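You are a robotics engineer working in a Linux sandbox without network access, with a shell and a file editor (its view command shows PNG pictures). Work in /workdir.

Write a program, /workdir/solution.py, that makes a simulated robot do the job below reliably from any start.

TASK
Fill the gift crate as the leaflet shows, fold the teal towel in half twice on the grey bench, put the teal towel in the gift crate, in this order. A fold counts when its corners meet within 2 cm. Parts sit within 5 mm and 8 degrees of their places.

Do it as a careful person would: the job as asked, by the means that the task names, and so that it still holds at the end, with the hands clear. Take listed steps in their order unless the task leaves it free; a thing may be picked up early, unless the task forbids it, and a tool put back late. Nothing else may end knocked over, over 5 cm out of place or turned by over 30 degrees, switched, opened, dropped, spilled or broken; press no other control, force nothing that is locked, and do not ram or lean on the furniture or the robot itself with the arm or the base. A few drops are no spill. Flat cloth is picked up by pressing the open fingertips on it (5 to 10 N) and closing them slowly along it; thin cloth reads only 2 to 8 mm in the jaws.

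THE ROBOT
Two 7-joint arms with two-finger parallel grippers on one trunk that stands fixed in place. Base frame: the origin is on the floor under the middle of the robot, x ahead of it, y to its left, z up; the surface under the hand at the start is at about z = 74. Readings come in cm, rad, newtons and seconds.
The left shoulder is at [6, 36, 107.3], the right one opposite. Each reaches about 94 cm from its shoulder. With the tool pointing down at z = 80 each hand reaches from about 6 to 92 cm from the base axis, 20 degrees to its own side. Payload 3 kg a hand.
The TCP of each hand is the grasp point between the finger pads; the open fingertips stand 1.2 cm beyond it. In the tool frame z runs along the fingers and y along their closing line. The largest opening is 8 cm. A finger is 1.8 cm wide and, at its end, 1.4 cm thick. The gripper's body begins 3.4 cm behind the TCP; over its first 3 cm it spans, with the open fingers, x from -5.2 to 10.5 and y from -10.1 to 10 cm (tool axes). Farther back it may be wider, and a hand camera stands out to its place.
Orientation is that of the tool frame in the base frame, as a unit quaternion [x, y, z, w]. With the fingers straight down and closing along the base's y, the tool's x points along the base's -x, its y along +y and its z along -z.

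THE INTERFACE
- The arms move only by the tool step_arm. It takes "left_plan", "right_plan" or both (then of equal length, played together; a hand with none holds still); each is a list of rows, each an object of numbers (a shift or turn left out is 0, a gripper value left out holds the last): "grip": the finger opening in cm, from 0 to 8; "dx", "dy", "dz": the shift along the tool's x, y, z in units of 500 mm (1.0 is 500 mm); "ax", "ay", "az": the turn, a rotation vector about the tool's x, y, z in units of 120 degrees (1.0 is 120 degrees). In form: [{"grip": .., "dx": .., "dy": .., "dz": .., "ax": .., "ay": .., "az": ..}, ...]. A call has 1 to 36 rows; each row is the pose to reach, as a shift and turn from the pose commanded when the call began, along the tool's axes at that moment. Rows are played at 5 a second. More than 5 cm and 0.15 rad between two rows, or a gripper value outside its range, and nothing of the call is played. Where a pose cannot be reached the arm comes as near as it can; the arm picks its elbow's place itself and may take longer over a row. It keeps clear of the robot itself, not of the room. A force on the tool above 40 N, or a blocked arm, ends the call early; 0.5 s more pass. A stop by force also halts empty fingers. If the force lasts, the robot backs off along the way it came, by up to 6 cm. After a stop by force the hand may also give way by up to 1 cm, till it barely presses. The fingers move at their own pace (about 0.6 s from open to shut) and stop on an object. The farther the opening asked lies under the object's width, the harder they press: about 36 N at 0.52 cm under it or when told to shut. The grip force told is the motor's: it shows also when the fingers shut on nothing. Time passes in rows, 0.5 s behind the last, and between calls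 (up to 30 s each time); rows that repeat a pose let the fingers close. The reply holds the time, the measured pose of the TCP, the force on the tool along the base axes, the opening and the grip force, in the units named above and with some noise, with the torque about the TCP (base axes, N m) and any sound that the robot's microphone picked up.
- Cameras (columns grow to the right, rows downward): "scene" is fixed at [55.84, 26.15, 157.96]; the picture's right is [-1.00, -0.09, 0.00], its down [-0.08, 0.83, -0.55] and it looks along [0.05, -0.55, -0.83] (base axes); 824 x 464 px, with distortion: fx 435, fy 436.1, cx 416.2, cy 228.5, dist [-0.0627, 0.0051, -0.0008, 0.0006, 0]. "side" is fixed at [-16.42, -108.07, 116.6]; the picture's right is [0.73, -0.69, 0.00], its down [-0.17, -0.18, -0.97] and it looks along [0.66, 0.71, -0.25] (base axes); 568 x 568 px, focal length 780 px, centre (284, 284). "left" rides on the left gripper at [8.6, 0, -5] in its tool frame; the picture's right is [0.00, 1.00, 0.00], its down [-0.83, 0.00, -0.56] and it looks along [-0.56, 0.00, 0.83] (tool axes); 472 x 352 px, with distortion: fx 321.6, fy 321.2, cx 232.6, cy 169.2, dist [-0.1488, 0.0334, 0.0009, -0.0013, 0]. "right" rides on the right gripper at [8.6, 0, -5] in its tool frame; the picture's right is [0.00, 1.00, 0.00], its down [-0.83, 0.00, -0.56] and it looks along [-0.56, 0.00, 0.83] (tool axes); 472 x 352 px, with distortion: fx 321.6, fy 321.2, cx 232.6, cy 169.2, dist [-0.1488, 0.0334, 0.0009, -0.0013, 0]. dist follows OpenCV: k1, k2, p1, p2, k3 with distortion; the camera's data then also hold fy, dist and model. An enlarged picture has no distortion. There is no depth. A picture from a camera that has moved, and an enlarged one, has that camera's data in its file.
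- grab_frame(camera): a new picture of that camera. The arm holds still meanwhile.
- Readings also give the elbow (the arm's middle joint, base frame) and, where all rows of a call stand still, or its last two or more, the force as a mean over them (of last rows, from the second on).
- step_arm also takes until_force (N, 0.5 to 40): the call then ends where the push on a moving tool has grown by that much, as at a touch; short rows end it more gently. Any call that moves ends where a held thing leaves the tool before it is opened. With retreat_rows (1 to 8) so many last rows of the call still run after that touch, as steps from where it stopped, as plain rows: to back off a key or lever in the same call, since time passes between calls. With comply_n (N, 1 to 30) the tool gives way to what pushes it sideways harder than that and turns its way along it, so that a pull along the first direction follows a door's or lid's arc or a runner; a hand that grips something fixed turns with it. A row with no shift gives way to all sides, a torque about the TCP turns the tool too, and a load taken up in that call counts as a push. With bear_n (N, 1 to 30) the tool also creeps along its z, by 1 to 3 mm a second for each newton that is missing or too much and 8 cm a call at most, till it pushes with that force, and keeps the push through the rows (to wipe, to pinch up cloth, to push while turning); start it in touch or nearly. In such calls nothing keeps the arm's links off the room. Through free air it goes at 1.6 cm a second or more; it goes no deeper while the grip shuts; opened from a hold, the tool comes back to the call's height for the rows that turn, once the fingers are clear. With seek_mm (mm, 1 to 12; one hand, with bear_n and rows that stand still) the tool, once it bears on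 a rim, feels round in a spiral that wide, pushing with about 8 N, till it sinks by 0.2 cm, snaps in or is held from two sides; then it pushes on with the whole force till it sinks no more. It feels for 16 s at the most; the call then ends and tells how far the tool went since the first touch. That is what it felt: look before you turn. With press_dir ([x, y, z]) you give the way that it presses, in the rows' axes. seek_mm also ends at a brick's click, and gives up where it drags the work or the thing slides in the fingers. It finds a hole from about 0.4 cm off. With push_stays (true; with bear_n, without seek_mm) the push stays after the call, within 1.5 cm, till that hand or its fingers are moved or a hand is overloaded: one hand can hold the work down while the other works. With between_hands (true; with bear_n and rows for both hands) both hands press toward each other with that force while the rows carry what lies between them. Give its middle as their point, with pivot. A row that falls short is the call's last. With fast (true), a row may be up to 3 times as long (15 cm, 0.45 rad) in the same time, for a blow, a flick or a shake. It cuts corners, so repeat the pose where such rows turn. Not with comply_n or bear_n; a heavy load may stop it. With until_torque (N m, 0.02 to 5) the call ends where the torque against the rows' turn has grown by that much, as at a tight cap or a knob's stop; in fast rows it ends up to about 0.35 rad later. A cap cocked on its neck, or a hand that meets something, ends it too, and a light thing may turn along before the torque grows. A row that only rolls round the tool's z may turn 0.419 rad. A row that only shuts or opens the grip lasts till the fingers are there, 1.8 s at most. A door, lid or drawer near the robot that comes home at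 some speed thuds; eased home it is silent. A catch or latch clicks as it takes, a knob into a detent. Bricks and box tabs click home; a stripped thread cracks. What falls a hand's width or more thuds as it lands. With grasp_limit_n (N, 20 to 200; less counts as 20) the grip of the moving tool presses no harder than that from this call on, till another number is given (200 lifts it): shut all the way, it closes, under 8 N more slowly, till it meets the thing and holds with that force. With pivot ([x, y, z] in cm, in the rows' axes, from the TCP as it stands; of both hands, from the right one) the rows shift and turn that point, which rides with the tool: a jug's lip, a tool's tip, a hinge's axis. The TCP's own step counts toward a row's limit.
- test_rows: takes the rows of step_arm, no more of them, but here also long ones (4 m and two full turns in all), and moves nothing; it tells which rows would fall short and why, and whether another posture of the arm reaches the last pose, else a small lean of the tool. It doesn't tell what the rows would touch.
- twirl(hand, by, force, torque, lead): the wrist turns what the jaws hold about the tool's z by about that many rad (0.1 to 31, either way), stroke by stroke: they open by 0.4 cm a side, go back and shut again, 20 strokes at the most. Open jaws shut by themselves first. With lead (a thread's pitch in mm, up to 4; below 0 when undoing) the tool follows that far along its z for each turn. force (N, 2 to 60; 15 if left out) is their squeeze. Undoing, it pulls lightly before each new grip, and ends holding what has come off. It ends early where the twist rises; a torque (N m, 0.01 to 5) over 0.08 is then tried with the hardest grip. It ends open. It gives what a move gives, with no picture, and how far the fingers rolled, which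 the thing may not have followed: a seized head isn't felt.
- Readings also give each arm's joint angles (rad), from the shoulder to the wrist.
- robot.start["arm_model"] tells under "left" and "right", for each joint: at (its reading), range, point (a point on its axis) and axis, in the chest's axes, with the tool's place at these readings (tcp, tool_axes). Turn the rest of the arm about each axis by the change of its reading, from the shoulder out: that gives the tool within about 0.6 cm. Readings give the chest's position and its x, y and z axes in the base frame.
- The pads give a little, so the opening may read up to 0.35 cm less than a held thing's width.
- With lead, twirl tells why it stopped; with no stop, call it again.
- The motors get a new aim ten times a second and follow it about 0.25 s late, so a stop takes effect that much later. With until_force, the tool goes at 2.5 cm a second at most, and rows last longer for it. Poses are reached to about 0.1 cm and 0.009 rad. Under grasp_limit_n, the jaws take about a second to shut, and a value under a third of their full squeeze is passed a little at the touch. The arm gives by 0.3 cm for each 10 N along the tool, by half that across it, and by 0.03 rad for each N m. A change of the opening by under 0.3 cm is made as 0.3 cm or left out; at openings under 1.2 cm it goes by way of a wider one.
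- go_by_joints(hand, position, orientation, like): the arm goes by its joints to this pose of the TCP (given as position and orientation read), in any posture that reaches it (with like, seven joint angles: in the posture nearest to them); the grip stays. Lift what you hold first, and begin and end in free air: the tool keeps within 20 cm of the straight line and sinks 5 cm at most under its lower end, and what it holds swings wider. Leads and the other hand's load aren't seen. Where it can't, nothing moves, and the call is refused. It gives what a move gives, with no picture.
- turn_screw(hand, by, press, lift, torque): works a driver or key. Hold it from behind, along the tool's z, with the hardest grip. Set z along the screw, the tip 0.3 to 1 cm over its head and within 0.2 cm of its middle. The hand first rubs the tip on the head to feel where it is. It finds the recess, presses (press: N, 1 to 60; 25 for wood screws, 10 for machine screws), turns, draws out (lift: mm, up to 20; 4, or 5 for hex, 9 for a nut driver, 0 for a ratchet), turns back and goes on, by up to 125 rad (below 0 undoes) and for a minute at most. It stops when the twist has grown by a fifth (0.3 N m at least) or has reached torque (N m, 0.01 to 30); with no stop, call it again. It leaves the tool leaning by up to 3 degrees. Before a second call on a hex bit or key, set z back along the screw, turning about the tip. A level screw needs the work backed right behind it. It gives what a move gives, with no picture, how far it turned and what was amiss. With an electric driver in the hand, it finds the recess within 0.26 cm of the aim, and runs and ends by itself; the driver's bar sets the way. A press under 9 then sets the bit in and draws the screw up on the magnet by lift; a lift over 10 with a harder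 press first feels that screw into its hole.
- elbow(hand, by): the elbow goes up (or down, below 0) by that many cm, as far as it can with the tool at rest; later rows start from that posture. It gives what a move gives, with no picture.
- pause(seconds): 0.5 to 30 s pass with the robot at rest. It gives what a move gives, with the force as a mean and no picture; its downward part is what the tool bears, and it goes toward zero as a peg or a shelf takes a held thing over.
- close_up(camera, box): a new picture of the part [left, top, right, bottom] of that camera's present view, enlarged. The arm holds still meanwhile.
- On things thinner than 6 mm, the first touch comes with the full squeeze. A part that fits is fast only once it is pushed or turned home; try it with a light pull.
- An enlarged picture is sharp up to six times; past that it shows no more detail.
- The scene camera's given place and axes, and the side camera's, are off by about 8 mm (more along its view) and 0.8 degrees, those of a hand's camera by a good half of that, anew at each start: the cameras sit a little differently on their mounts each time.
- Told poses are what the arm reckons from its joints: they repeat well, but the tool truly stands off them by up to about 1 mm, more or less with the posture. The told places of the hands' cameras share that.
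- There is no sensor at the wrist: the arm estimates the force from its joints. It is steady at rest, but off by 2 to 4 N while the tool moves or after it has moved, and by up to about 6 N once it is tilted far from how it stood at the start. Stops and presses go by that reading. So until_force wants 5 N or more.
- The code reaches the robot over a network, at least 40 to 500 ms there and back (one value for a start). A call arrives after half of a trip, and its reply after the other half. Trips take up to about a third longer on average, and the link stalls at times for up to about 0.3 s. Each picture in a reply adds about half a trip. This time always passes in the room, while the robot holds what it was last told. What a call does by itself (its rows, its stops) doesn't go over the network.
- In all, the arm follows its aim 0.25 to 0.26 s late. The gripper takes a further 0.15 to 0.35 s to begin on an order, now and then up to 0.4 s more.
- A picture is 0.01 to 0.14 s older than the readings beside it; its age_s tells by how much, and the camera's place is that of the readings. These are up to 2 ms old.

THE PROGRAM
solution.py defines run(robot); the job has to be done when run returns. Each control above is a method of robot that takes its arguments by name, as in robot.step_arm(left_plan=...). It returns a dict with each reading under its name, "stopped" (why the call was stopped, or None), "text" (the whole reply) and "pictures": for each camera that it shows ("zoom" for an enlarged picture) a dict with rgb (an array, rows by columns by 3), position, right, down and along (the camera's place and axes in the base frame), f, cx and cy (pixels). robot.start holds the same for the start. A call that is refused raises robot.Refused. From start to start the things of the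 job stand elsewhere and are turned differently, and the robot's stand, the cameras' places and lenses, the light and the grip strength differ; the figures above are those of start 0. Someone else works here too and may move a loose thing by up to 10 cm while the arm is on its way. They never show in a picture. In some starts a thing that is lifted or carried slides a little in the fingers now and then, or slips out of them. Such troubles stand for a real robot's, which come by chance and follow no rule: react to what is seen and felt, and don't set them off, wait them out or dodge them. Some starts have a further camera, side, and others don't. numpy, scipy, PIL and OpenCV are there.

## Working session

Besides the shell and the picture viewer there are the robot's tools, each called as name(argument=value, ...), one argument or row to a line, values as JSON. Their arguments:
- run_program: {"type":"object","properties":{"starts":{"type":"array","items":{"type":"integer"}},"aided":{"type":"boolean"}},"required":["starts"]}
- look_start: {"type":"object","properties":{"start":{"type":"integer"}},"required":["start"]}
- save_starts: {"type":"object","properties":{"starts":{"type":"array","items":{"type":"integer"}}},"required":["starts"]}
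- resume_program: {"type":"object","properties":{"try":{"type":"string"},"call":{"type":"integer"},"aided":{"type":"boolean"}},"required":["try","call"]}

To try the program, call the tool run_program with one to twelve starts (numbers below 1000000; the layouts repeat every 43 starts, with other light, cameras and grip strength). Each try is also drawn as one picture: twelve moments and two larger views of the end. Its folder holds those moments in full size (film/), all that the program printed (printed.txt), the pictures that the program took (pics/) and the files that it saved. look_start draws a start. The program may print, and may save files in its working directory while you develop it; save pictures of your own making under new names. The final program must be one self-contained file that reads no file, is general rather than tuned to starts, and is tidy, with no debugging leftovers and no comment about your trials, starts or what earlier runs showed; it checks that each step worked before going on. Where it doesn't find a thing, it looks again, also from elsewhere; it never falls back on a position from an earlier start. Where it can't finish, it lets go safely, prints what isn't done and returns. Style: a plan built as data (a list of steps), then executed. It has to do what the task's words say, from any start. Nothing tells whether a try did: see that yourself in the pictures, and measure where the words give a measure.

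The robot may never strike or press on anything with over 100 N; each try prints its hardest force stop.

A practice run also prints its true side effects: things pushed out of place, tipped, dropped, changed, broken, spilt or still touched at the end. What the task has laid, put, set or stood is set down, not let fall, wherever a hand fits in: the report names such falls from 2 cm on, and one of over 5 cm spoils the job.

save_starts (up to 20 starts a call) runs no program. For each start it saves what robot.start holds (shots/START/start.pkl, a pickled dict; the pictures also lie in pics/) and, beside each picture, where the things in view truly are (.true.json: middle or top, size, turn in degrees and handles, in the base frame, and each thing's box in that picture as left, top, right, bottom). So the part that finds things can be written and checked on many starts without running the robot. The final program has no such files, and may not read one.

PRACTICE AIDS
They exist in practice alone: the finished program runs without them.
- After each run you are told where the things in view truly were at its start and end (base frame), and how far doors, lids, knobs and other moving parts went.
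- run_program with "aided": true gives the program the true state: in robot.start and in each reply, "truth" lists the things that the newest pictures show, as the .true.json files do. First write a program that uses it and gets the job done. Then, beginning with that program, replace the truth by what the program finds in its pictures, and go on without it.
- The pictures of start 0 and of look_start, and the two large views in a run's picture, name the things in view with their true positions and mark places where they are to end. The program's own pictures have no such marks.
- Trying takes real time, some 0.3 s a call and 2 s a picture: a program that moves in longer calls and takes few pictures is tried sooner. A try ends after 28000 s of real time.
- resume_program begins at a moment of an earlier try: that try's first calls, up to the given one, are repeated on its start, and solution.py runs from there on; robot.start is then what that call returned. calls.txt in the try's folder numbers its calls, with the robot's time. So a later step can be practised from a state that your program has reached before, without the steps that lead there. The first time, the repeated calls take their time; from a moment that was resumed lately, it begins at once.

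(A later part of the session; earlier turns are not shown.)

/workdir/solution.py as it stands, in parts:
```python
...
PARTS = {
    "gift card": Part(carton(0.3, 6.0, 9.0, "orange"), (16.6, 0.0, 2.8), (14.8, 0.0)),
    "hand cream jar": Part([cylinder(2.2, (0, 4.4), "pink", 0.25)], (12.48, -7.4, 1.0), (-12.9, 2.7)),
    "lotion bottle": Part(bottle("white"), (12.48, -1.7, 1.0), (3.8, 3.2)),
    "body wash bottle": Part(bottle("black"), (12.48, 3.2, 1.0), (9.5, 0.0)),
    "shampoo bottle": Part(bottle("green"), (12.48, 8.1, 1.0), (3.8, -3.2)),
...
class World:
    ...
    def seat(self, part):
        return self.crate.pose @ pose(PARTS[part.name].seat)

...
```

run_program(
  starts=[243,244,245,246,247,248,249,250,251,252,253,254],
)

```text
start 243: the program ran to its end; ended at 882 s after 425 calls; force stops 0; side effects: none; picture: runs/077_start243/film.png
truly, at the start (base frame, cm): gift crate middle [70.1, -24.3, 76.5], turned -86.0 degrees; small shampoo bottle middle [72.9, -47.7, 78.8], turned -90.0 degrees; small body wash bottle middle [78.6, -44.5, 78.8], turned -90.0 degrees; small lotion bottle middle [72.9, -41.3, 78.8], turned -90.0 degrees; hand cream jar middle [56.2, -41.8, 76.6], turned -90.0 degrees; guest soap carton middle [67.2, -44.5, 77.5], turned -90.0 degrees; lip balm middle [66.3, -51.6, 77.3], turned 179.0 degrees; scent roller middle [62.0, -40.3, 78.4], turned -90.0 degrees; nail brush carton middle [62.0, -47.0, 77.0], turned -90.0 degrees; gift card middle [83.9, -44.5, 78.9], turned -90.0 degrees; teal towel middle [70.8, 10.5, 76.1], its own corners [[64.0, 8.7, 76.5], [69.7, 14.9, 74.3], [62.9, 13.8, 74.3], [78.9, -0.8, 74.3]], 24% lying open; grey bench top [88.5, -38.5, 74.0], turned -90.0 degrees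; gift crate top [63.6, -24.7, 74.6], turned -86.0 degrees; toiletries holder middle [69.1, -44.5, 75.7], turned -90.0 degrees
truly, at the end (base frame, cm): gift crate middle [70.1, -24.4, 76.5], turned -86.0 degrees; small shampoo bottle middle [82.1, -15.4, 79.4], turned 9.0 degrees; small body wash bottle middle [82.3, -20.2, 79.4], turned -77.0 degrees; small lotion bottle middle [82.6, -25.2, 79.4], turned -58.0 degrees; hand cream jar middle [83.2, -30.8, 77.2], turned -43.0 degrees; guest soap carton middle [76.0, -17.0, 78.1], turned 94.0 degrees; lip balm middle [76.4, -22.2, 78.3], turned -124.0 degrees; scent roller middle [76.7, -25.8, 79.0], turned -27.0 degrees; nail brush carton middle [77.1, -30.9, 77.6], turned -86.0 degrees; gift card middle [86.6, -23.1, 81.3], turned -86.0 degrees; teal towel middle [63.9, -24.4, 75.9], its own corners [[70.5, -16.9, 76.8], [70.0, -17.6, 74.9], [70.2, -16.8, 75.4], [71.0, -16.7, 75.9]], 26% lying open; grey bench top [88.5, -38.5, 74.0], turned -90.0 degrees; gift crate top [63.6, -24.8, 74.6], turned -86.0 degrees
All steps were carried out.

start 244: the program ran to its end; ended at 1987 s after 1071 calls; force stops 0; side effects: none; picture: runs/077_start244/film.png
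truly, at the start (base frame, cm): gift crate middle [44.3, 5.5, 76.5], turned -90.0 degrees; small shampoo bottle middle [47.9, -17.7, 78.8], turned -90.0 degrees; small body wash bottle middle [60.7, -21.9, 78.4], turned -25.0 degrees; small lotion bottle middle [47.9, -11.3, 78.8], turned -90.0 degrees; hand cream jar middle [31.2, -11.8, 76.6], turned -90.0 degrees; guest soap carton middle [42.2, -14.5, 77.5], turned -90.0 degrees; lip balm middle [29.0, -23.3, 77.3], turned 68.0 degrees; scent roller middle [37.0, -10.3, 78.4], turned -90.0 degrees; nail brush carton middle [37.0, -17.0, 77.0], turned -90.0 degrees; gift card middle [58.9, -14.5, 78.9], turned -90.0 degrees; teal towel middle [51.7, 40.7, 76.3], its own corners [[44.7, 37.9, 76.4], [49.4, 45.0, 74.3], [44.3, 42.6, 74.3], [61.0, 31.8, 74.3]], 23% lying open; grey bench top [63.5, -8.5, 74.0], turned -90.0 degrees; gift crate top [37.8, 5.5, 74.6], turned -90.0 degrees; toiletries holder middle [44.0, -14.5, 75.7], turned -90.0 degrees; gift set leaflet middle [79.3, -9.6, 87.3], turned -94.0 degrees
truly, at the end (base frame, cm): gift crate middle [44.3, 5.3, 76.5], turned -89.0 degrees; small shampoo bottle middle [56.7, 13.6, 79.4], turned -22.0 degrees; small body wash bottle middle [56.7, 8.6, 79.4], turned 76.0 degrees; small lotion bottle middle [56.7, 3.7, 79.4], turned -107.0 degrees; hand cream jar middle [56.9, -1.9, 77.2], turned -102.0 degrees; guest soap carton middle [50.7, 12.3, 78.1], turned -89.0 degrees; lip balm middle [50.7, 7.1, 78.3], turned 51.0 degrees; scent roller middle [50.7, 3.4, 79.0], turned -57.0 degrees; nail brush carton middle [50.8, -1.6, 77.6], turned -90.0 degrees; gift card middle [60.8, 5.5, 81.3], turned -90.0 degrees; teal towel middle [37.4, 5.7, 75.9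], its own corners [[30.1, 12.4, 75.4], [29.7, 13.0, 75.8], [30.1, 11.9, 76.8], [30.4, 11.9, 74.9]], 26% lying open; grey bench top [63.5, -8.5, 74.0], turned -90.0 degrees; gift crate top [37.8, 5.3, 74.6], turned -89.0 degrees; yellow t-shirt middle [45.8, -80.6, 77.2], its own corners (two of the hem, then the upper outer ends) [[37.9, -81.0, 74.1], [45.1, -80.2, 74.1], [50.8, -90.4, 74.1], [40.4, -72.9, 74.1]], the middle of its top edge [54.2, -82.8, 74.5], 20% lying open
All steps were carried out.

start 245: the program ran to its end; ended at 861 s after 430 calls; force stops 0; side effects: none; picture: runs/077_start245/film.png
truly, at the start (base frame, cm): gift crate middle [68.5, -19.8, 76.5], turned -92.0 degrees; small shampoo bottle middle [72.9, -42.7, 78.8], turned -90.0 degrees; small body wash bottle middle [78.6, -39.5, 78.8], turned -90.0 degrees; small lotion bottle middle [72.9, -36.3, 78.8], turned -90.0 degrees; hand cream jar middle [56.2, -36.8, 76.6], turned -90.0 degrees; guest soap carton middle [67.2, -39.5, 77.5], turned -90.0 degrees; lip balm middle [51.9, -47.3, 77.3], turned -25.0 degrees; scent roller middle [62.0, -35.3, 78.4], turned -90.0 degrees; nail brush carton middle [62.0, -42.0, 77.0], turned -90.0 degrees; gift card middle [83.9, -39.5, 78.9], turned -90.0 degrees; teal towel middle [74.1, 11.4, 76.1], its own corners [[67.9, 6.8, 75.9], [72.1, 14.6, 74.2], [67.1, 14.2, 74.7], [85.5, 2.4, 74.5]], 23% lying open; grey bench top [88.5, -33.5, 74.0], turned -90.0 degrees; gift crate top [62.1, -19.5, 74.6], turned -92.0 degrees; toiletries holder middle [69.1, -39.5, 75.7], turned -90.0 degrees
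truly, at the end (base frame, cm): gift crate middle [68.5, -19.8, 76.5], turned -92.0 degrees; small shampoo bottle middle [81.3, -12.2, 79.4], turned 10.0 degrees; small body wash bottle middle [81.2, -17.0, 79.4], turned -134.0 degrees; small lotion bottle middle [80.9, -21.9, 79.4], turned -32.0 degrees; hand cream jar middle [80.8, -27.6, 77.2], turned -71.0 degrees; guest soap carton middle [75.3, -13.1, 78.1], turned 88.0 degrees; lip balm middle [75.1, -18.3, 78.3], turned 5.0 degrees; scent roller middle [74.9, -21.8, 79.0], turned -29.0 degrees; nail brush carton middle [74.7, -27.1, 77.6], turned -92.0 degrees; gift card middle [85.1, -20.4, 81.3], turned -92.0 degrees; teal towel middle [62.3, -18.4, 75.9], its own corners [[70.0, -12.2, 74.9], [69.5, -12.2, 75.4], [70.0, -11.9, 76.0], [70.9, -13.1, 76.3]], 26% lying open; grey bench top [88.5, -33.5, 74.0], turned -90.0 degrees; gift crate top [62.0, -19.5, 74.6], turned -92.0 degrees
All steps were carried out.

start 246: the program ran to its end; ended at 844 s after 467 calls; force stops 0; side effects: none; picture: runs/077_start246/film.png
truly, at the start (base frame, cm): gift crate middle [60.7, -14.7, 76.5], turned -92.0 degrees; small shampoo bottle middle [62.9, -37.7, 78.8], turned -90.0 degrees; small body wash bottle middle [68.6, -34.5, 78.8], turned -90.0 degrees; small lotion bottle middle [62.9, -31.3, 78.8], turned -90.0 degrees; hand cream jar middle [46.2, -31.8, 76.6], turned -90.0 degrees; guest soap carton middle [57.2, -34.5, 77.5], turned -90.0 degrees; lip balm middle [52.0, -37.5, 77.7], turned -9.0 degrees; scent roller middle [52.0, -30.3, 78.4], turned -90.0 degrees; nail brush carton middle [56.1, -43.0, 76.6], turned -9.0 degrees; gift card middle [73.9, -34.5, 78.9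], turned -90.0 degrees; teal towel middle [57.4, 22.4, 76.1], its own corners [[51.7, 17.5, 75.4], [54.5, 25.5, 74.2], [50.0, 22.6, 74.3], [69.6, 14.8, 74.4]], 23% lying open; grey bench top [78.5, -28.5, 74.0], turned -90.0 degrees; gift crate top [54.2, -14.5, 74.6], turned -92.0 degrees; toiletries holder middle [59.1, -34.5, 75.7], turned -90.0 degrees
truly, at the end (base frame, cm): gift crate middle [60.6, -14.7, 76.5], turned -92.0 degrees; small shampoo bottle middle [73.4, -7.0, 79.4], turned -133.0 degrees; small body wash bottle middle [73.3, -12.0, 79.4], turned -153.0 degrees; small lotion bottle middle [73.0, -16.9, 79.4], turned -21.0 degrees; hand cream jar middle [72.9, -22.5, 77.2], turned -88.0 degrees; guest soap carton middle [67.4, -8.0, 78.1], turned -92.0 degrees; lip balm middle [67.2, -13.2, 78.3], turned -39.0 degrees; scent roller middle [67.0, -16.9, 79.0], turned -41.0 degrees; nail brush carton middle [66.8, -22.1, 77.6], turned 88.0 degrees; gift card middle [77.2, -15.3, 81.3], turned -92.0 degrees; teal towel middle [54.6, -13.5, 75.9], its own corners [[62.5, -6.9, 75.4], [61.9, -7.4, 74.9], [61.7, -7.7, 77.2], [62.4, -7.0, 76.0]], 26% lying open; grey bench top [78.5, -28.5, 74.0], turned -90.0 degrees; gift crate top [54.1, -14.5, 74.6], turned -92.0 degrees
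All steps were carried out.

start 247: the program ran to its end; ended at 769 s after 388 calls; force stops 0; side effects: none; picture: runs/077_start247/film.png
truly, at the start (base frame, cm): gift crate middle [54.8, -4.2, 76.5], turned -94.0 degrees; small shampoo bottle middle [57.9, -27.7, 78.8], turned -90.0 degrees; small body wash bottle middle [63.6, -24.5, 78.8], turned -90.0 degrees; small lotion bottle middle [57.9, -21.3, 78.8], turned -90.0 degrees; hand cream jar middle [41.2, -21.8, 76.6], turned -90.0 degrees; guest soap carton middle [52.2, -24.5, 77.5], turned -90.0 degrees; lip balm middle [41.2, -28.5, 77.7], turned -90.0 degrees; scent roller middle [47.0, -20.3, 78.4], turned -90.0 degrees; nail brush carton middle [47.0, -27.0, 77.0], turned -90.0 degrees; gift card middle [68.9, -24.5, 78.9], turned -90.0 degrees; teal towel middle [52.7, 29.4, 76.2], its own corners [[47.4, 19.9, 75.0], [50.4, 33.8, 74.3], [45.3, 31.7, 74.3], [62.3, 20.2, 74.3]], 25% lying open; grey bench top [73.5, -18.5, 74.0], turned -90.0 degrees; gift crate top [48.3, -3.7, 74.6], turned -94.0 degrees; toiletries holder middle [54.0, -24.5, 75.7], turned -90.0 degrees; gift set leaflet middle [90.3, -12.7, 87.3], turned -88.0 degrees
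truly, at the end (base frame, cm): gift crate middle [54.7, -4.2, 76.5], turned -95.0 degrees; small shampoo bottle middle [67.9, 2.9, 79.4], turned -13.0 degrees; small body wash bottle middle [67.4, -2.0, 79.4], turned 7.0 degrees; small lotion bottle middle [67.0, -6.8, 79.4], turned -38.0 degrees; hand cream jar middle [66.5, -12.5, 77.2], turned -100.0 degrees; guest soap carton middle [61.8, 2.3, 78.1], turned -95.0 degrees; lip balm middle [61.3, -3.0, 78.3], turned -97.0 degrees; scent roller middle [61.0, -6.6, 79.0], turned -58.0 degrees; nail brush carton middle [60.7, -11.8, 77.6], turned -94.0 degrees; gift card middle [71.2, -5.5, 81.3], turned -95.0 degrees; teal towel middle [49.1, -2.8, 75.9], its own corners [[56.9, 3.6, 76.2], [56.4, 3.0, 77.0], [57.2, 3.2, 74.9], [57.1, 3.3, 75.5]], 25% lying open; grey bench top [73.5, -18.5, 74.0], turned -90.0 degrees; gift crate top [48.2, -3.7, 74.6], turned -95.0 degrees
All steps were carried out.

start 248: the program ran to its end; ended at 1639 s after 874 calls; force stops 1, the hardest at 41 N; side effects: none; picture: runs/077_start248/film.png
truly, at the start (base frame, cm): gift crate middle [67.1, 32.4, 76.5], turned -46.0 degrees; small shampoo bottle middle [85.3, 17.8, 78.8], turned -45.0 degrees; small body wash bottle middle [87.0, 24.1, 78.8], turned -45.0 degrees; small lotion bottle middle [80.8, 22.3, 78.8], turned -45.0 degrees; hand cream jar middle [69.3, 10.2, 76.6], turned -45.0 degrees; guest soap carton middle [79.0, 16.1, 77.5], turned -45.0 degrees; lip balm middle [76.3, 1.1, 77.3], turned -177.0 degrees; scent roller middle [72.3, 15.3, 78.4], turned -45.0 degrees; nail brush carton middle [77.1, 10.6, 77.0], turned -45.0 degrees; gift card middle [90.8, 27.9, 78.9],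 turned -45.0 degrees; teal towel middle [51.4, 52.1, 76.2], its own corners [[49.8, 45.1, 75.8], [47.8, 53.0, 74.2], [44.2, 48.1, 74.3], [65.3, 53.9, 74.3]], 24% lying open; grey bench top [89.8, 35.4, 74.0], turned -45.0 degrees; gift crate top [62.4, 27.9, 74.6], turned -46.0 degrees
truly, at the end (base frame, cm): gift crate middle [67.1, 32.4, 76.5], turned -46.0 degrees; small shampoo bottle middle [70.5, 46.9, 79.4], turned -36.0 degrees; small body wash bottle middle [74.0, 43.4, 79.4], turned -4.0 degrees; small lotion bottle middle [77.3, 39.8, 79.4], turned -21.0 degrees; hand cream jar middle [81.3, 35.7, 77.2], turned -99.0 degrees; guest soap carton middle [66.9, 42.0, 78.1], turned -46.0 degrees; lip balm middle [70.6, 38.1, 78.3], turned -109.0 degrees; scent roller middle [73.2, 35.6, 79.0], turned -103.0 degrees; nail brush carton middle [76.7, 31.9, 77.6], turned -46.0 degrees; gift card middle [79.1, 43.9, 81.3], turned -46.0 degrees; teal towel middle [32.2, 57.4, 75.2], its own corners [[22.5, 68.3, 74.3], [36.3, 59.6, 74.7], [35.9, 38.7, 74.3], [42.1, 66.3, 74.3]], 43% lying open; grey bench top [89.8, 35.4, 74.0], turned -45.0 degrees; gift crate top [62.5, 27.9, 74.6], turned -46.0 degrees
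Trouble: the towel does not come flat.
Not done: spread the towel; fold the towel in half; fold it in half again; push the towel to the crate's side; check that its corners meet; put the towel in the crate; check that it lies inside; check that its corners still meet

start 249: the program ran to its end; ended at 689 s after 395 calls; force stops 0; side effects: none; picture: runs/077_start249/film.png
truly, at the start (base frame, cm): gift crate middle [64.5, -24.5, 76.5], turned -90.0 degrees; small shampoo bottle middle [67.9, -47.7, 78.8], turned -90.0 degrees; small body wash bottle middle [73.6, -44.5, 78.8], turned -90.0 degrees; small lotion bottle middle [67.9, -41.3, 78.8], turned -90.0 degrees; hand cream jar middle [51.2, -41.8, 76.6], turned -90.0 degrees; guest soap carton middle [62.2, -44.5, 77.5], turned -90.0 degrees; lip balm middle [48.7, -52.2, 77.3], turned 9.0 degrees; scent roller middle [57.0, -40.3, 78.4], turned -90.0 degrees; nail brush carton middle [57.0, -47.0, 77.0], turned -90.0 degrees; gift card middle [78.9, -44.5, 78.9], turned -90.0 degrees; teal towel middle [66.5, 9.8, 76.2], its own corners [[60.3, 4.7, 75.6], [63.6, 12.8, 74.2], [58.9, 12.5, 75.0], [78.5, 1.9, 74.4]], 22% lying open; gift crate top [58.0, -24.5, 74.6], turned -90.0 degrees
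truly, at the end (base frame, cm): gift crate middle [64.5, -24.5, 76.5], turned -90.0 degrees; small shampoo bottle middle [77.0, -16.4, 79.4], turned 14.0 degrees; small body wash bottle middle [77.0, -21.2, 79.4], turned -144.0 degrees; small lotion bottle middle [76.9, -26.2, 79.4], turned -29.0 degrees; hand cream jar middle [77.1, -31.8, 77.2], turned -61.0 degrees; guest soap carton middle [71.0, -17.6, 78.1], turned 90.0 degrees; lip balm middle [70.9, -22.8, 78.3], turned 45.0 degrees; scent roller middle [70.9, -26.4, 79.0], turned -27.0 degrees; nail brush carton middle [71.0, -31.5, 77.6], turned -90.0 degrees; gift card middle [81.0, -24.5, 81.3], turned -90.0 degrees; teal towel middle [58.1, -23.8, 76.0], its own corners [[65.1, -17.0, 75.4], [65.5, -17.9, 74.9], [65.4, -17.1, 77.2], [65.6, -16.6, 76.2]], 26% lying open; grey bench top [83.5, -38.5, 74.0], turned -90.0 degrees; gift crate top [58.0, -24.5, 74.6], turned -90.0 degrees; toiletries holder middle [64.1, -44.5, 75.7], turned -90.0 degrees
All steps were carried out.

start 250: the program ran to its end; ended at 712 s after 412 calls; force stops 0; side effects: none; picture: runs/077_start250/film.png
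truly, at the start (base frame, cm): gift crate middle [55.8, -24.3, 76.5], turned -85.0 degrees; small shampoo bottle middle [57.9, -47.7, 78.8], turned -90.0 degrees; small body wash bottle middle [63.6, -44.5, 78.8], turned -90.0 degrees; small lotion bottle middle [57.9, -41.3, 78.8], turned -90.0 degrees; hand cream jar middle [41.2, -41.8, 76.6], turned -90.0 degrees; guest soap carton middle [52.2, -44.5, 77.5], turned -90.0 degrees; lip balm middle [46.4, -52.0, 77.3], turned 7.0 degrees; scent roller middle [47.0, -40.3, 78.4], turned -90.0 degrees; nail brush carton middle [39.4, -52.4, 76.6], turned -167.0 degrees; gift card middle [68.9, -44.5, 78.9], turned -90.0 degrees; teal towel middle [54.9, 2.8, 76.0], its own corners [[48.5, -0.4, 76.3], [52.6, 6.2, 74.2], [47.0, 6.2, 74.3], [66.4, -5.1, 74.3]], 25% lying open; grey bench top [73.5, -38.5, 74.0], turned -90.0 degrees; gift crate top [49.3, -24.8, 74.6], turned -85.0 degrees; toiletries holder middle [54.1, -44.5, 75.7], turned -90.0 degrees
truly, at the end (base frame, cm): gift crate middle [55.8, -24.5, 76.5], turned -85.0 degrees; small shampoo bottle middle [67.6, -15.4, 79.4], turned 18.0 degrees; small body wash bottle middle [68.1, -20.2, 79.4], turned -132.0 degrees; small lotion bottle middle [68.4, -25.1, 79.4], turned -20.0 degrees; hand cream jar middle [69.0, -30.8, 77.2], turned -116.0 degrees; guest soap carton middle [61.8, -17.0, 78.1], turned 95.0 degrees; lip balm middle [62.1, -22.2, 78.3], turned 50.0 degrees; scent roller middle [62.4, -25.8, 79.0], turned -24.0 degrees; nail brush carton middle [62.9, -31.1, 77.6], turned -85.0 degrees; gift card middle [72.4, -23.1, 81.3], turned -85.0 degrees; teal towel middle [50.2, -24.1, 75.9], its own corners [[56.8, -16.7, 75.5], [56.4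, -16.7, 74.9], [57.2, -17.5, 76.6], [57.0, -16.4, 76.2]], 26% lying open; grey bench top [73.5, -38.5, 74.0], turned -90.0 degrees; gift crate top [49.4, -25.0, 74.6], turned -85.0 degrees; toiletries holder middle [54.1, -44.5, 75.7], turned -90.0 degrees
All steps were carried out.

start 251: the program ran to its end; ended at 925 s after 483 calls; force stops 0; side effects: none; picture: runs/077_start251/film.png
truly, at the start (base frame, cm): gift crate middle [60.7, -24.0, 76.5], turned -86.0 degrees; small shampoo bottle middle [62.9, -47.7, 78.8], turned -90.0 degrees; small body wash bottle middle [68.6, -44.5, 78.8], turned -90.0 degrees; small lotion bottle middle [62.9, -41.3, 78.8], turned -90.0 degrees; hand cream jar middle [46.2, -41.8, 76.6], turned -90.0 degrees; guest soap carton middle [57.2, -44.5, 77.5], turned -90.0 degrees; lip balm middle [41.2, -48.5, 77.3], turned 83.0 degrees; scent roller middle [52.0, -40.3, 78.4], turned -90.0 degrees; nail brush carton middle [47.6, -51.7, 76.6], turned 173.0 degrees; gift card middle [73.9, -44.5, 78.9], turned -90.0 degrees; teal towel middle [64.5, 3.7, 76.3], its own corners [[58.9, -5.4, 75.2], [62.1, 7.9, 74.3], [57.6, 5.1, 74.3], [75.2, -4.9, 74.3]], 24% lying open; gift crate top [54.2, -24.5, 74.6], turned -86.0 degrees; toiletries holder middle [59.1, -44.5, 75.7], turned -90.0 degrees
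truly, at the end (base frame, cm): gift crate middle [60.7, -24.1, 76.5], turned -86.0 degrees; small shampoo bottle middle [72.5, -15.1, 79.4], turned 4.0 degrees; small body wash bottle middle [73.0, -20.0, 79.4], turned -145.0 degrees; small lotion bottle middle [73.3, -24.8, 79.4], turned -17.0 degrees; hand cream jar middle [73.8, -30.6, 77.2], turned -45.0 degrees; guest soap carton middle [66.7, -16.7, 78.1], turned 94.0 degrees; lip balm middle [67.0, -21.9, 78.3], turned 116.0 degrees; scent roller middle [67.2, -25.6, 79.0], turned 30.0 degrees; nail brush carton middle [67.7, -30.7, 77.6], turned -85.0 degrees; gift card middle [77.2, -22.9, 81.3], turned -86.0 degrees; teal towel middle [54.3, -23.3, 75.9], its own corners [[61.8, -16.1, 76.4], [61.3, -16.3, 75.5], [61.3, -16.4, 74.9], [61.4, -16.8, 76.9]], 25% lying open; grey bench top [78.5, -38.5, 74.0], turned -90.0 degrees; gift crate top [54.2, -24.5, 74.6], turned -86.0 degrees; toiletries holder middle [59.1, -44.4, 75.7], turned -90.0 degrees
All steps were carried out.

start 252: the program ran to its end; ended at 1449 s after 708 calls; force stops 0; side effects: none; picture: runs/077_start252/film.png
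truly, at the start (base frame, cm): gift crate middle [53.0, 4.1, 76.5], turned -90.0 degrees; small shampoo bottle middle [57.9, -17.7, 78.8], turned -90.0 degrees; small body wash bottle middle [63.6, -14.5, 78.8], turned -90.0 degrees; small lotion bottle middle [57.9, -11.3, 78.8], turned -90.0 degrees; hand cream jar middle [41.2, -11.8, 76.6], turned -90.0 degrees; guest soap carton middle [52.2, -14.5, 77.5], turned -90.0 degrees; lip balm middle [38.3, -23.4, 77.3], turned -147.0 degrees; scent roller middle [47.0, -10.3, 78.4], turned -90.0 degrees; nail brush carton middle [47.0, -17.0, 77.0], turned -90.0 degrees; gift card middle [68.9, -14.5, 78.9], turned -90.0 degrees; teal towel middle [56.0, 35.7, 76.2], its own corners [[49.6, 31.2, 77.5], [54.0, 39.3, 74.2], [48.7, 36.0, 74.3], [67.0, 27.9, 74.3]], 24% lying open; grey bench top [73.5, -8.5, 74.0], turned -90.0 degrees; gift crate top [46.5, 4.1, 74.6], turned -90.0 degrees; toiletries holder middle [54.0, -14.5, 75.7], turned -90.0 degrees
truly, at the end (base frame, cm): gift crate middle [52.9, 4.1, 76.5], turned -90.0 degrees; small shampoo bottle middle [65.5, 12.2, 79.4], turned -23.0 degrees; small body wash bottle middle [65.5, 7.3, 79.4], turned 17.0 degrees; small lotion bottle middle [65.4, 2.4, 79.4], turned -20.0 degrees; hand cream jar middle [65.5, -3.3, 77.2], turned -127.0 degrees; guest soap carton middle [59.4, 11.0, 78.1], turned -90.0 degrees; lip balm middle [59.4, 5.8, 78.3], turned -160.0 degrees; scent roller middle [59.4, 2.1, 79.0], turned -55.0 degrees; nail brush carton middle [59.4, -3.0, 77.6], turned -90.0 degrees; gift card middle [69.5, 4.1, 81.3], turned -90.0 degrees; teal towel middle [46.4, 4.8, 75.9], its own corners [[53.3, 11.6, 75.4], [53.9, 12.1, 76.4], [54.3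, 10.8, 77.1], [53.4, 11.2, 74.9]], 27% lying open; grey bench top [73.5, -8.5, 74.0], turned -90.0 degrees; gift crate top [46.4, 4.1, 74.6], turned -90.0 degrees; yellow t-shirt middle [55.8, -80.6, 77.2], its own corners (two of the hem, then the upper outer ends) [[47.9, -81.0, 74.1], [55.1, -80.2, 74.1], [60.7, -90.4, 74.1], [50.3, -72.9, 74.1]], the middle of its top edge [64.2, -82.9, 74.5], 20% lying open
All steps were carried out.

start 253: the program ran to its end; ended at 1895 s after 930 calls; force stops 0; side effects: none; picture: runs/077_start253/film.png
truly, at the start (base frame, cm): gift crate middle [67.9, -19.2, 76.5], turned -92.0 degrees; small shampoo bottle middle [72.6, -45.2, 78.8], turned -95.0 degrees; small body wash bottle middle [78.6, -42.5, 78.8], turned -95.0 degrees; small lotion bottle middle [73.2, -38.8, 78.8], turned -95.0 degrees; hand cream jar middle [56.5, -37.9, 76.6], turned -95.0 degrees; guest soap carton middle [67.2, -41.5, 77.5], turned -95.0 degrees; lip balm middle [51.7, -44.4, 77.3], turned 168.0 degrees; scent roller middle [62.4, -36.9, 78.4], turned -95.0 degrees; nail brush carton middle [61.8, -43.5, 77.0], turned -95.0 degrees; gift card middle [83.9, -42.9, 78.9], turned -95.0 degrees; teal towel middle [68.7, 14.7, 76.1], its own corners [[63.5, 9.2, 75.7], [65.3, 17.4, 74.2], [60.5, 15.9, 74.7], [82.8, 10.1, 74.5]], 23% lying open; grey bench top [88.5, -33.5, 74.0], turned -90.0 degrees; gift crate top [61.4, -19.0, 74.6], turned -92.0 degrees; toiletries holder middle [69.1, -41.6, 75.7], turned -95.0 degrees
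truly, at the end (base frame, cm): gift crate middle [67.9, -19.2, 76.5], turned -92.0 degrees; small shampoo bottle middle [80.7, -11.6, 79.4], turned -4.0 degrees; small body wash bottle middle [80.4, -16.4, 79.4], turned -150.0 degrees; small lotion bottle middle [80.3, -21.2, 79.4], turned -34.0 degrees; hand cream jar middle [80.1, -27.0, 77.2], turned -84.0 degrees; guest soap carton middle [74.6, -12.5, 78.1], turned 88.0 degrees; lip balm middle [74.5, -17.7, 78.3], turned -166.0 degrees; scent roller middle [74.2, -21.3, 79.0], turned -34.0 degrees; nail brush carton middle [74.2, -26.5, 77.6], turned -92.0 degrees; gift card middle [84.4, -19.7, 81.3], turned -92.0 degrees; teal towel middle [61.8, -18.2, 75.9], its own corners [[69.5, -11.5, 76.2], [69.3, -11.6, 75.6], [69.3, -12.3, 75.0], [69.0, -11.9, 77.0]], 25% lying open; grey bench top [88.5, -33.5, 74.0], turned -90.0 degrees; gift crate top [61.4, -19.0, 74.6], turned -92.0 degrees
All steps were carried out.

start 254: the program ran to its end; ended at 860 s after 413 calls; force stops 0; side effects: none; picture: runs/077_start254/film.png
truly, at the start (base frame, cm): gift crate middle [59.3, -14.5, 76.5], turned -90.0 degrees; small shampoo bottle middle [62.9, -37.7, 78.8], turned -90.0 degrees; small body wash bottle middle [68.6, -34.5, 78.8], turned -90.0 degrees; small lotion bottle middle [62.9, -31.3, 78.8], turned -90.0 degrees; hand cream jar middle [46.2, -31.8, 76.6], turned -90.0 degrees; guest soap carton middle [57.2, -34.5, 77.5], turned -90.0 degrees; lip balm middle [46.2, -38.5, 77.7], turned -90.0 degrees; scent roller middle [52.0, -30.3, 78.4], turned -90.0 degrees; nail brush carton middle [52.0, -37.0, 77.0], turned -90.0 degrees; gift card middle [73.9, -34.5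, 78.9], turned -90.0 degrees; teal towel middle [57.5, 18.4, 76.1], its own corners [[52.5, 13.7, 75.9], [54.5, 21.0, 74.2], [50.0, 17.2, 74.3], [70.9, 12.5, 74.4]], 24% lying open; grey bench top [78.5, -28.5, 74.0], turned -90.0 degrees; gift crate top [52.8, -14.5, 74.6], turned -90.0 degrees; toiletries holder middle [59.1, -34.5, 75.7], turned -90.0 degrees
truly, at the end (base frame, cm): gift crate middle [59.3, -14.5, 76.5], turned -90.0 degrees; small shampoo bottle middle [71.8, -6.4, 79.4], turned -1.0 degrees; small body wash bottle middle [71.9, -11.2, 79.4], turned -158.0 degrees; small lotion bottle middle [71.9, -16.2, 79.4], turned -27.0 degrees; hand cream jar middle [71.8, -21.8, 77.2], turned -96.0 degrees; guest soap carton middle [65.8, -7.5, 78.1], turned -90.0 degrees; lip balm middle [65.8, -12.8, 78.3], turned -68.0 degrees; scent roller middle [65.8, -16.3, 79.0], turned -35.0 degrees; nail brush carton middle [65.8, -21.6, 77.6], turned 90.0 degrees; gift card middle [76.1, -14.5, 81.3], turned -90.0 degrees; teal towel middle [53.1, -13.5, 75.9], its own corners [[60.1, -6.7, 75.5], [60.5, -6.9, 74.9], [60.7, -7.4, 76.7], [60.5, -6.5, 76.0]], 25% lying open; grey bench top [78.5, -28.5, 74.0], turned -90.0 degrees; gift crate top [52.8, -14.5, 74.6], turned -90.0 degrees
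All steps were carried out.
```

```bash
cd /workdir; cat > ev77.py <<'EOF'
import numpy as np
from solution import PARTS
N=['shampoo bottle','body wash bottle','lotion bottle','hand cream jar','soap carton','lip balm','scent roller','nail brush carton','gift card']
D={243:((70.1,-24.4,-86),[(82.1,-15.4),(82.3,-20.2),(82.6,-25.2),(83.2,-30.8),(76.0,-17.0),(76.4,-22.2),(76.7,-25.8),(77.1,-30.9),(86.6,-23.1)],[[70.5,-16.9,76.8],[70.0,-17.6,74.9],[70.2,-16.8,75.4],[71.0,-16.7,75.9]]),
244:((44.3,5.3,-89),[(56.7,13.6),(56.7,8.6),(56.7,3.7),(56.9,-1.9),(50.7,12.3),(50.7,7.1),(50.7,3.4),(50.8,-1.6),(60.8,5.5)],[[30.1,12.4,75.4],[29.7,13.0,75.8],[30.1,11.9,76.8],[30.4,11.9,74.9]]),
245:((68.5,-19.8,-92),[(81.3,-12.2),(81.2,-17.0),(80.9,-21.9),(80.8,-27.6),(75.3,-13.1),(75.1,-18.3),(74.9,-21.8),(74.7,-27.1),(85.1,-20.4)],[[70.0,-12.2,74.9],[69.5,-12.2,75.4],[70.0,-11.9,76.0],[70.9,-13.1,76.3]]),
246:((60.6,-14.7,-92),[(73.4,-7.0),(73.3,-12.0),(73.0,-16.9),(72.9,-22.5),(67.4,-8.0),(67.2,-13.2),(67.0,-16.9),(66.8,-22.1),(77.2,-15.3)],[[62.5,-6.9,75.4],[61.9,-7.4,74.9],[61.7,-7.7,77.2],[62.4,-7.0,76.0]]),
247:((54.7,-4.2,-95),[(67.9,2.9),(67.4,-2.0),(67.0,-6.8),(66.5,-12.5),(61.8,2.3),(61.3,-3.0),(61.0,-6.6),(60.7,-11.8),(71.2,-5.5)],[[56.9,3.6,76.2],[56.4,3.0,77.0],[57.2,3.2,74.9],[57.1,3.3,75.5]]),
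249:((64.5,-24.5,-90),[(77.0,-16.4),(77.0,-21.2),(76.9,-26.2),(77.1,-31.8),(71.0,-17.6),(70.9,-22.8),(70.9,-26.4),(71.0,-31.5),(81.0,-24.5)],[[65.1,-17.0,75.4],[65.5,-17.9,74.9],[65.4,-17.1,77.2],[65.6,-16.6,76.2]]),
250:((55.8,-24.5,-85),[(67.6,-15.4),(68.1,-20.2),(68.4,-25.1),(69.0,-30.8),(61.8,-17.0),(62.1,-22.2),(62.4,-25.8),(62.9,-31.1),(72.4,-23.1)],[[56.8,-16.7,75.5],[56.4,-16.7,74.9],[57.2,-17.5,76.6],[57.0,-16.4,76.2]]),
251:((60.7,-24.1,-86),[(72.5,-15.1),(73.0,-20.0),(73.3,-24.8),(73.8,-30.6),(66.7,-16.7),(67.0,-21.9),(67.2,-25.6),(67.7,-30.7),(77.2,-22.9)],[[61.8,-16.1,76.4],[61.3,-16.3,75.5],[61.3,-16.4,74.9],[61.4,-16.8,76.9]]),
252:((52.9,4.1,-90),[(65.5,12.2),(65.5,7.3),(65.4,2.4),(65.5,-3.3),(59.4,11.0),(59.4,5.8),(59.4,2.1),(59.4,-3.0),(69.5,4.1)],[[53.3,11.6,75.4],[53.9,12.1,76.4],[54.3,10.8,77.1],[53.4,11.2,74.9]]),
253:((67.9,-19.2,-92),[(80.7,-11.6),(80.4,-16.4),(80.3,-21.2),(80.1,-27.0),(74.6,-12.5),(74.5,-17.7),(74.2,-21.3),(74.2,-26.5),(84.4,-19.7)],[[69.5,-11.5,76.2],[69.3,-11.6,75.6],[69.3,-12.3,75.0],[69.0,-11.9,77.0]]),
254:((59.3,-14.5,-90),[(71.8,-6.4),(71.9,-11.2),(71.9,-16.2),(71.8,-21.8),(65.8,-7.5),(65.8,-12.8),(65.8,-16.3),(65.8,-21.6),(76.1,-14.5)],[[60.1,-6.7,75.5],[60.5,-6.9,74.9],[60.7,-7.4,76.7],[60.5,-6.5,76.0]])}
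for s,((x,y,a),P,C) in D.items():
    a=np.radians(a+90); R=np.array([[np.cos(a),-np.sin(a)],[np.sin(a),np.cos(a)]])
    e=max(np.linalg.norm((np.array(p)-(x,y))@R-PARTS[n].seat[:2]) for n,p in zip(N,P)); C=np.array(C); d=C[:,None]-C
    print(s,'worst part %.2f'%e,'corners flat %.2f'%np.linalg.norm(d[...,:2],axis=2).max(),'with height %.2f'%np.linalg.norm(d,axis=2).max())
EOF
python ev77.py
```

```text
243 worst part 0.17 corners flat 1.35 with height 2.09
244 worst part 0.16 corners flat 1.30 with height 1.92
245 worst part 0.12 corners flat 1.66 with height 1.89
246 worst part 0.13 corners flat 1.13 with height 2.33
247 worst part 0.18 corners flat 0.82 with height 2.26
249 worst part 0.16 corners flat 1.30 with height 2.44
250 worst part 0.17 corners flat 1.13 with height 2.04
251 worst part 0.13 corners flat 0.81 with height 2.04
252 worst part 0.12 corners flat 1.36 with height 2.41
253 worst part 0.14 corners flat 0.82 with height 2.06
254 worst part 0.20 corners flat 0.92 with height 1.88
```

View /workdir/runs/077_start248/film.png

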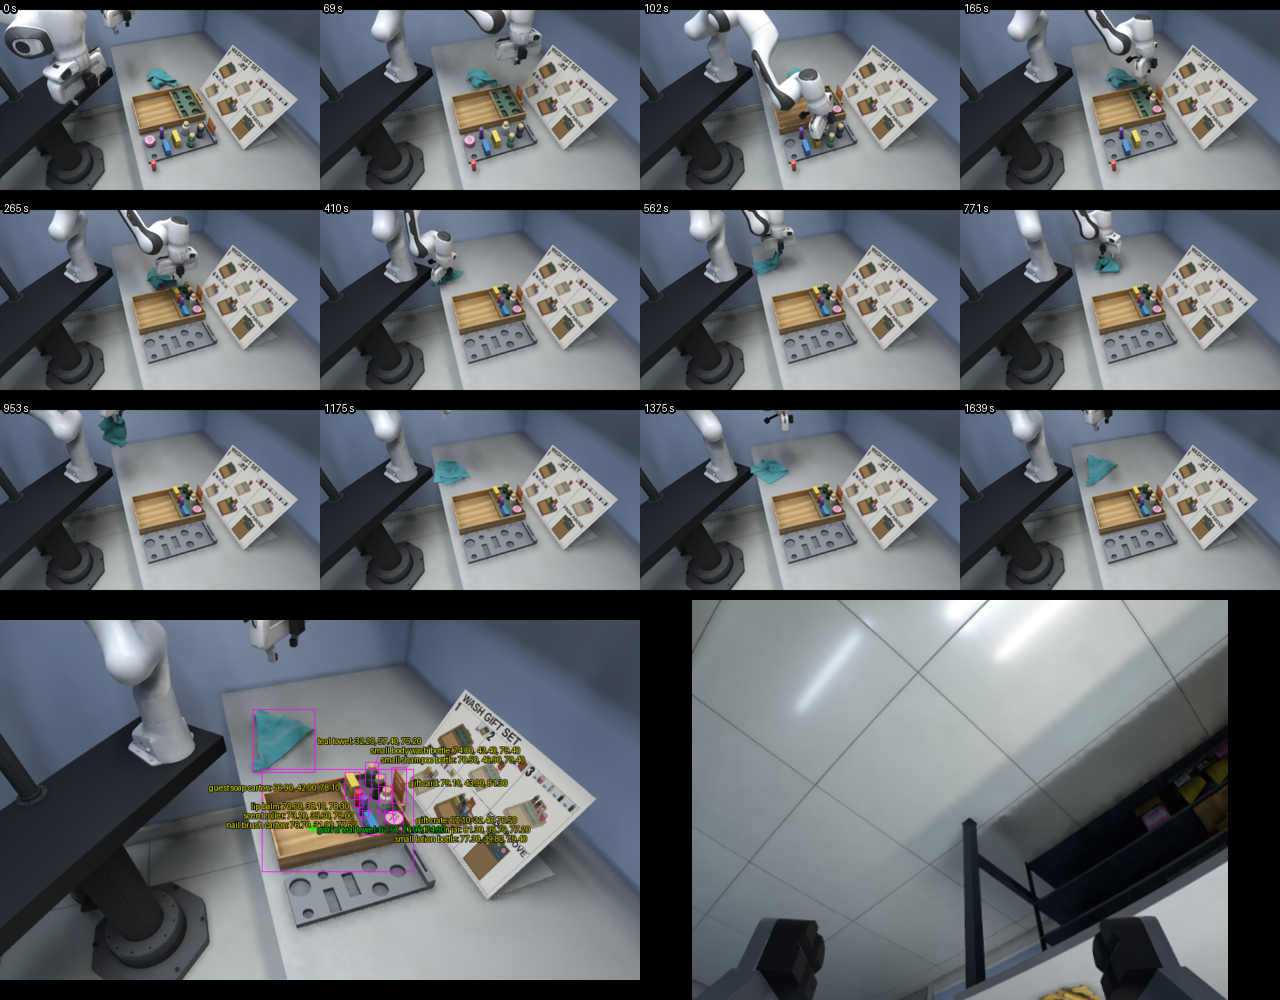

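```bash
cd /workdir && for d in runs/073_start* runs/072_start*; do [ -f $d/trace.txt ] && { echo -n "$(basename $d) "; grep -E " R (F1|F2|CR)" $d/trace.txt | awk '{ if($3=="F1") printf "| F1 z %s %s ",$(NF-1),$NF; else printf "| %s h%s z %s %s %s %s ",$3,$4,$(NF-3),$(NF-2),$(NF-1),$NF }'; echo; }; done | cut -c1-260
```

```text
073_start130 | F1 z 1.0 1.5 | F2 h1.7 z 0.3 0.8 1.5 2.2 | F2 h1.71 z 0.3 0.8 1.5 2.1 | F2 h1.71 z 0.3 0.8 1.5 2.1 | F1 z 0.8 2.1 | F2 h2.69 z 0.3 0.8 1.4 2.4 | F2 h2.2 z 0.3 0.8 1.3 2.4 | F2 h2.2 z 0.3 0.8 1.3 2.4 | F1 z 0.8 2.1 | F2 h1.21 z 0.3 0.8 1.3 2.9 | 
073_start133 | F1 z 1.3 0.9 | F2 h1.1 z 0.3 1.1 1.7 2.8 | F2 h1.0 z 0.3 1.1 1.7 2.9 | F2 h1.0 z 0.3 1.1 1.7 2.9 | F2 h1.0 z 0.3 1.1 1.7 2.9 | CR h0.67 z 0.3 1.1 1.7 2.9 | CR h0.67 z 0.3 1.1 1.7 2.9 
073_start138 | F1 z 1.5 1.4 | F2 h2.12 z 0.3 0.8 1.3 2.5 | F2 h2.44 z 0.3 0.8 1.3 2.5 | F2 h2.44 z 0.3 0.8 1.3 2.5 | F1 z 1.1 1.1 | F2 h1.3 z 0.3 0.9 1.4 2.4 | F2 h1.34 z 0.3 0.8 1.4 2.4 | F2 h1.34 z 0.3 0.8 1.4 2.4 | F2 h1.34 z 0.3 0.8 1.4 2.4 | CR h1.12 z 0.
073_start140 | F1 z 0.9 1.1 | F2 h1.35 z 0.3 0.8 1.3 2.3 | F2 h1.35 z 0.3 0.8 1.2 2.3 | F2 h1.35 z 0.3 0.8 1.2 2.3 | F2 h1.35 z 0.3 0.8 1.2 2.3 | CR h1.41 z 0.3 0.8 1.3 2.1 | CR h1.41 z 0.3 0.8 1.3 2.1 
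073_start146 | F1 z 1.2 0.3 | F2 h3.04 z 0.3 0.8 1.6 2.1 | F2 h3.1 z 0.3 0.7 1.6 2.1 | F2 h3.09 z 0.3 0.7 1.6 2.1 | F2 h3.09 z 0.3 0.7 1.6 2.1 | F1 z 1.7 1.0 | F2 h1.77 z 0.3 0.8 1.3 2.1 | F2 h1.78 z 0.3 0.8 1.3 2.1 | F2 h1.78 z 0.3 0.8 1.3 2.1 | F2 h1.78 z 0.
073_start150 | F1 z 0.9 1.4 | F2 h1.4 z 0.3 0.9 1.4 2.5 | F2 h1.49 z 0.3 0.9 1.5 2.5 | F2 h1.49 z 0.3 0.9 1.5 2.5 | F2 h1.49 z 0.3 0.9 1.5 2.5 | CR h1.42 z 0.3 0.8 1.5 2.5 | CR h1.42 z 0.3 0.8 1.5 2.5 
073_start152 | F1 z 1.1 1.0 | F2 h1.57 z 0.5 1.0 1.7 1.8 | F2 h1.61 z 0.5 1.0 1.7 1.9 | F2 h1.61 z 0.5 1.0 1.7 1.9 | F2 h1.61 z 0.5 1.0 1.7 1.9 | CR h1.56 z 0.4 0.9 1.7 1.9 | CR h1.56 z 0.4 0.9 1.7 1.9 
073_start157 | F1 z 1.0 1.3 | F2 h0.94 z 0.3 0.9 1.4 2.3 | F2 h0.81 z 0.3 0.9 1.4 2.3 | F2 h0.81 z 0.3 0.9 1.4 2.3 | F2 h0.81 z 0.3 0.9 1.4 2.3 | CR h0.5 z 0.3 0.9 1.5 2.5 | CR h0.5 z 0.3 0.9 1.5 2.5 
073_start158 | F1 z 0.5 1.8 | F2 h2.3 z 0.5 0.5 1.1 3.8 | F2 h2.36 z 0.5 0.5 1.0 3.1 | F2 h2.36 z 0.5 0.5 1.0 3.1 | F1 z 1.0 1.7 | F2 h1.14 z 0.3 0.8 1.1 2.1 | F2 h1.41 z 0.3 0.8 1.1 2.2 | F2 h1.41 z 0.3 0.8 1.1 2.2 | F2 h1.41 z 0.3 0.8 1.1 2.2 | CR h1.44 z 0.
073_start163 | F1 z 1.4 0.9 | F2 h1.3 z 0.3 0.9 1.5 2.3 | F2 h1.3 z 0.3 0.9 1.5 2.3 | F2 h1.3 z 0.3 0.9 1.5 2.3 | F2 h1.3 z 0.3 0.9 1.5 2.3 | CR h1.66 z 0.3 1.0 1.5 2.1 | CR h1.66 z 0.3 1.0 1.5 2.1 
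073_start165 | F1 z 0.9 1.7 | F2 h1.25 z 0.3 0.8 1.4 2.3 | F2 h1.22 z 0.3 0.8 1.4 2.4 | F2 h1.22 z 0.3 0.8 1.4 2.4 | F2 h1.22 z 0.3 0.8 1.4 2.4 | CR h0.81 z 0.3 0.9 1.5 2.6 | CR h0.81 z 0.3 0.9 1.5 2.6 
073_start169 | F1 z 0.7 1.4 | F2 h1.71 z 0.3 0.7 1.8 2.4 | F2 h1.61 z 0.3 0.7 1.8 2.3 | F2 h1.61 z 0.3 0.7 1.8 2.3 | F1 z 1.0 1.5 | F2 h1.75 z 0.3 0.8 1.7 2.6 | F2 h1.84 z 0.3 0.8 1.6 2.5 | F2 h1.84 z 0.3 0.8 1.6 2.5 | F1 z 1.3 1.6 | F2 h1.5 z 0.4 1.0 1.5 2.0 
072_start46 | F1 z 1.0 1.0 | F2 h2.11 z 0.3 0.9 1.3 2.2 | F2 h1.94 z 0.3 0.9 1.4 2.2 | F2 h1.94 z 0.3 0.9 1.4 2.2 | F1 z 1.6 0.6 | F2 h1.97 z 0.3 0.9 1.6 2.5 | F2 h1.92 z 0.3 0.9 1.5 2.5 | F2 h1.92 z 0.3 0.9 1.5 2.5 | F1 z 0.8 1.3 | F2 h1.87 z 0.3 0.8 1.4 2.7 
072_start47 | F1 z 1.8 0.5 | F2 h2.38 z 0.3 1.0 2.1 2.9 | F2 h2.39 z 0.3 1.1 1.9 2.7 | F2 h2.39 z 0.3 1.1 1.9 2.7 | F1 z 1.3 1.3 | F2 h1.57 z 0.3 0.8 1.3 2.9 | F2 h1.39 z 0.3 0.8 1.3 2.8 | F2 h1.39 z 0.3 0.8 1.3 2.8 | F1 z 1.5 1.4 | F2 h1.22 z 0.3 0.9 1.4 2.0 
072_start48 | F1 z 0.9 1.9 | F2 h1.28 z 0.3 0.8 1.6 2.4 | F2 h1.35 z 0.3 0.8 1.6 2.2 | F2 h1.35 z 0.3 0.8 1.6 2.2 | F1 z 1.1 1.4 | F2 h1.61 z 0.3 1.0 1.6 3.0 | F2 h1.57 z 0.3 1.0 1.6 2.8 | F2 h1.57 z 0.3 1.0 1.6 2.8 | F2 h1.57 z 0.3 1.0 1.6 2.8 | CR h1.2 z 0.3
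072_start50 | F1 z 2.1 0.7 | F2 h1.34 z 0.3 1.1 1.9 2.6 | F2 h1.1 z 0.3 1.0 1.9 2.5 | F2 h1.1 z 0.3 1.0 1.9 2.5 | F1 z 0.9 1.3 | F2 h1.41 z 0.3 0.9 1.9 1.9 | F2 h1.42 z 0.3 0.9 1.8 1.9 | F2 h1.42 z 0.3 0.9 1.8 1.9 | F2 h1.42 z 0.3 0.9 1.8 1.9 | CR h1.82 z 0.3 
072_start52 | F1 z 1.9 1.1 | F2 h2.38 z 0.3 0.8 1.5 3.5 | F2 h1.92 z 0.3 0.8 1.5 3.1 | F2 h1.92 z 0.3 0.8 1.5 3.1 | F1 z 2.0 1.0 | F2 h1.3 z 0.3 0.7 1.5 2.7 | F2 h1.2 z 0.3 0.7 1.4 2.6 | F2 h1.2 z 0.3 0.7 1.4 2.6 | F1 z 0.8 1.2 | F2 h1.51 z 0.3 0.8 1.8 2.7 | F
072_start53 | F1 z 1.0 1.4 | F2 h1.1 z 0.3 0.8 1.4 2.3 | F2 h1.0 z 0.3 0.8 1.4 2.3 | F2 h1.0 z 0.3 0.8 1.4 2.3 | F1 z 1.1 0.9 | F2 h1.61 z 0.3 0.9 1.6 2.5 | F2 h1.66 z 0.3 0.9 1.6 2.4 | F2 h1.66 z 0.3 0.9 1.6 2.4 | F1 z 0.8 1.5 | F2 h2.24 z 0.3 0.7 1.4 2.9 | F
072_start57 | F1 z 1.6 1.0 | F2 h0.7 z 0.3 0.9 1.5 2.2 | F2 h0.6 z 0.3 0.9 1.5 2.2 | F2 h0.6 z 0.3 0.9 1.5 2.2 | F2 h0.6 z 0.3 0.9 1.5 2.2 | CR h1.36 z 0.3 1.0 1.5 2.1 | CR h1.36 z 0.3 1.0 1.5 2.1 | F1 z 0.9 1.2 | F2 h0.91 z 0.3 0.8 1.5 2.6 | F2 h0.91 z 0.3 0.
072_start60 | F1 z 1.0 0.9 | F2 h1.63 z 0.3 0.9 1.8 2.0 | F2 h1.4 z 0.3 0.9 1.8 2.0 | F2 h1.4 z 0.3 0.9 1.8 2.0 | F1 z 1.5 1.2 | F2 h2.02 z 0.3 0.9 1.5 2.1 | F2 h1.9 z 0.3 0.9 1.4 2.1 | F2 h1.9 z 0.3 0.9 1.4 2.1 | F2 h1.9 z 0.3 0.9 1.4 2.1 
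072_start61 | F1 z 1.1 1.5 | F2 h1.4 z 0.3 0.8 1.3 2.2 | F2 h1.4 z 0.3 0.8 1.3 2.2 | F2 h1.4 z 0.3 0.8 1.3 2.2 | F1 z 2.0 2.1 | F2 h1.84 z 0.3 0.7 1.1 2.5 | F2 h1.84 z 0.3 0.7 1.1 2.5 | F2 h1.84 z 0.3 0.7 1.1 2.5 | F1 z 1.7 0.7 | F2 h1.7 z 0.3 0.9 1.8 2.9 | F2
072_start64 | F1 z 1.3 1.1 | F2 h1.3 z 0.4 1.0 1.9 2.6 | F2 h1.33 z 0.4 1.0 1.8 2.6 | F2 h1.33 z 0.4 1.0 1.8 2.6 | F1 z 0.5 1.7 | F2 h3.1 z 0.3 0.6 1.6 2.9 | F2 h3.09 z 0.3 0.6 1.6 2.9 | F2 h3.09 z 0.3 0.6 1.6 2.9 | F1 z 1.8 1.0 | F2 h1.14 z 0.3 1.2 1.8 3.0 | 
072_start66 | F1 z 1.5 1.5 | F2 h1.3 z 0.5 1.0 1.8 2.5 | F2 h1.4 z 0.5 1.0 1.7 2.5 | F2 h1.4 z 0.5 1.0 1.7 2.5 | F1 z 1.1 0.8 | F2 h2.14 z 0.3 0.6 1.4 2.5 | F2 h2.13 z 0.3 0.6 1.4 2.5 | F2 h2.13 z 0.3 0.6 1.4 2.5 | F1 z 1.0 0.9 | F2 h1.71 z 0.5 0.9 1.4 2.0 | F
072_start71 | F1 z 1.0 1.3 | F2 h3.5 z 0.3 0.8 2.7 3.4 | F2 h3.16 z 0.3 0.8 2.2 4.2 | F2 h3.16 z 0.3 0.8 2.2 4.2 | F1 z 1.4 3.0 | F2 h4.53 z 0.4 0.9 1.5 3.0 | F2 h4.55 z 0.4 0.9 1.5 3.1 | F2 h4.55 z 0.4 0.9 1.5 3.1 | F1 z 2.0 1.2 | F2 h3.32 z 0.3 1.7 2.4 2.9 |
```

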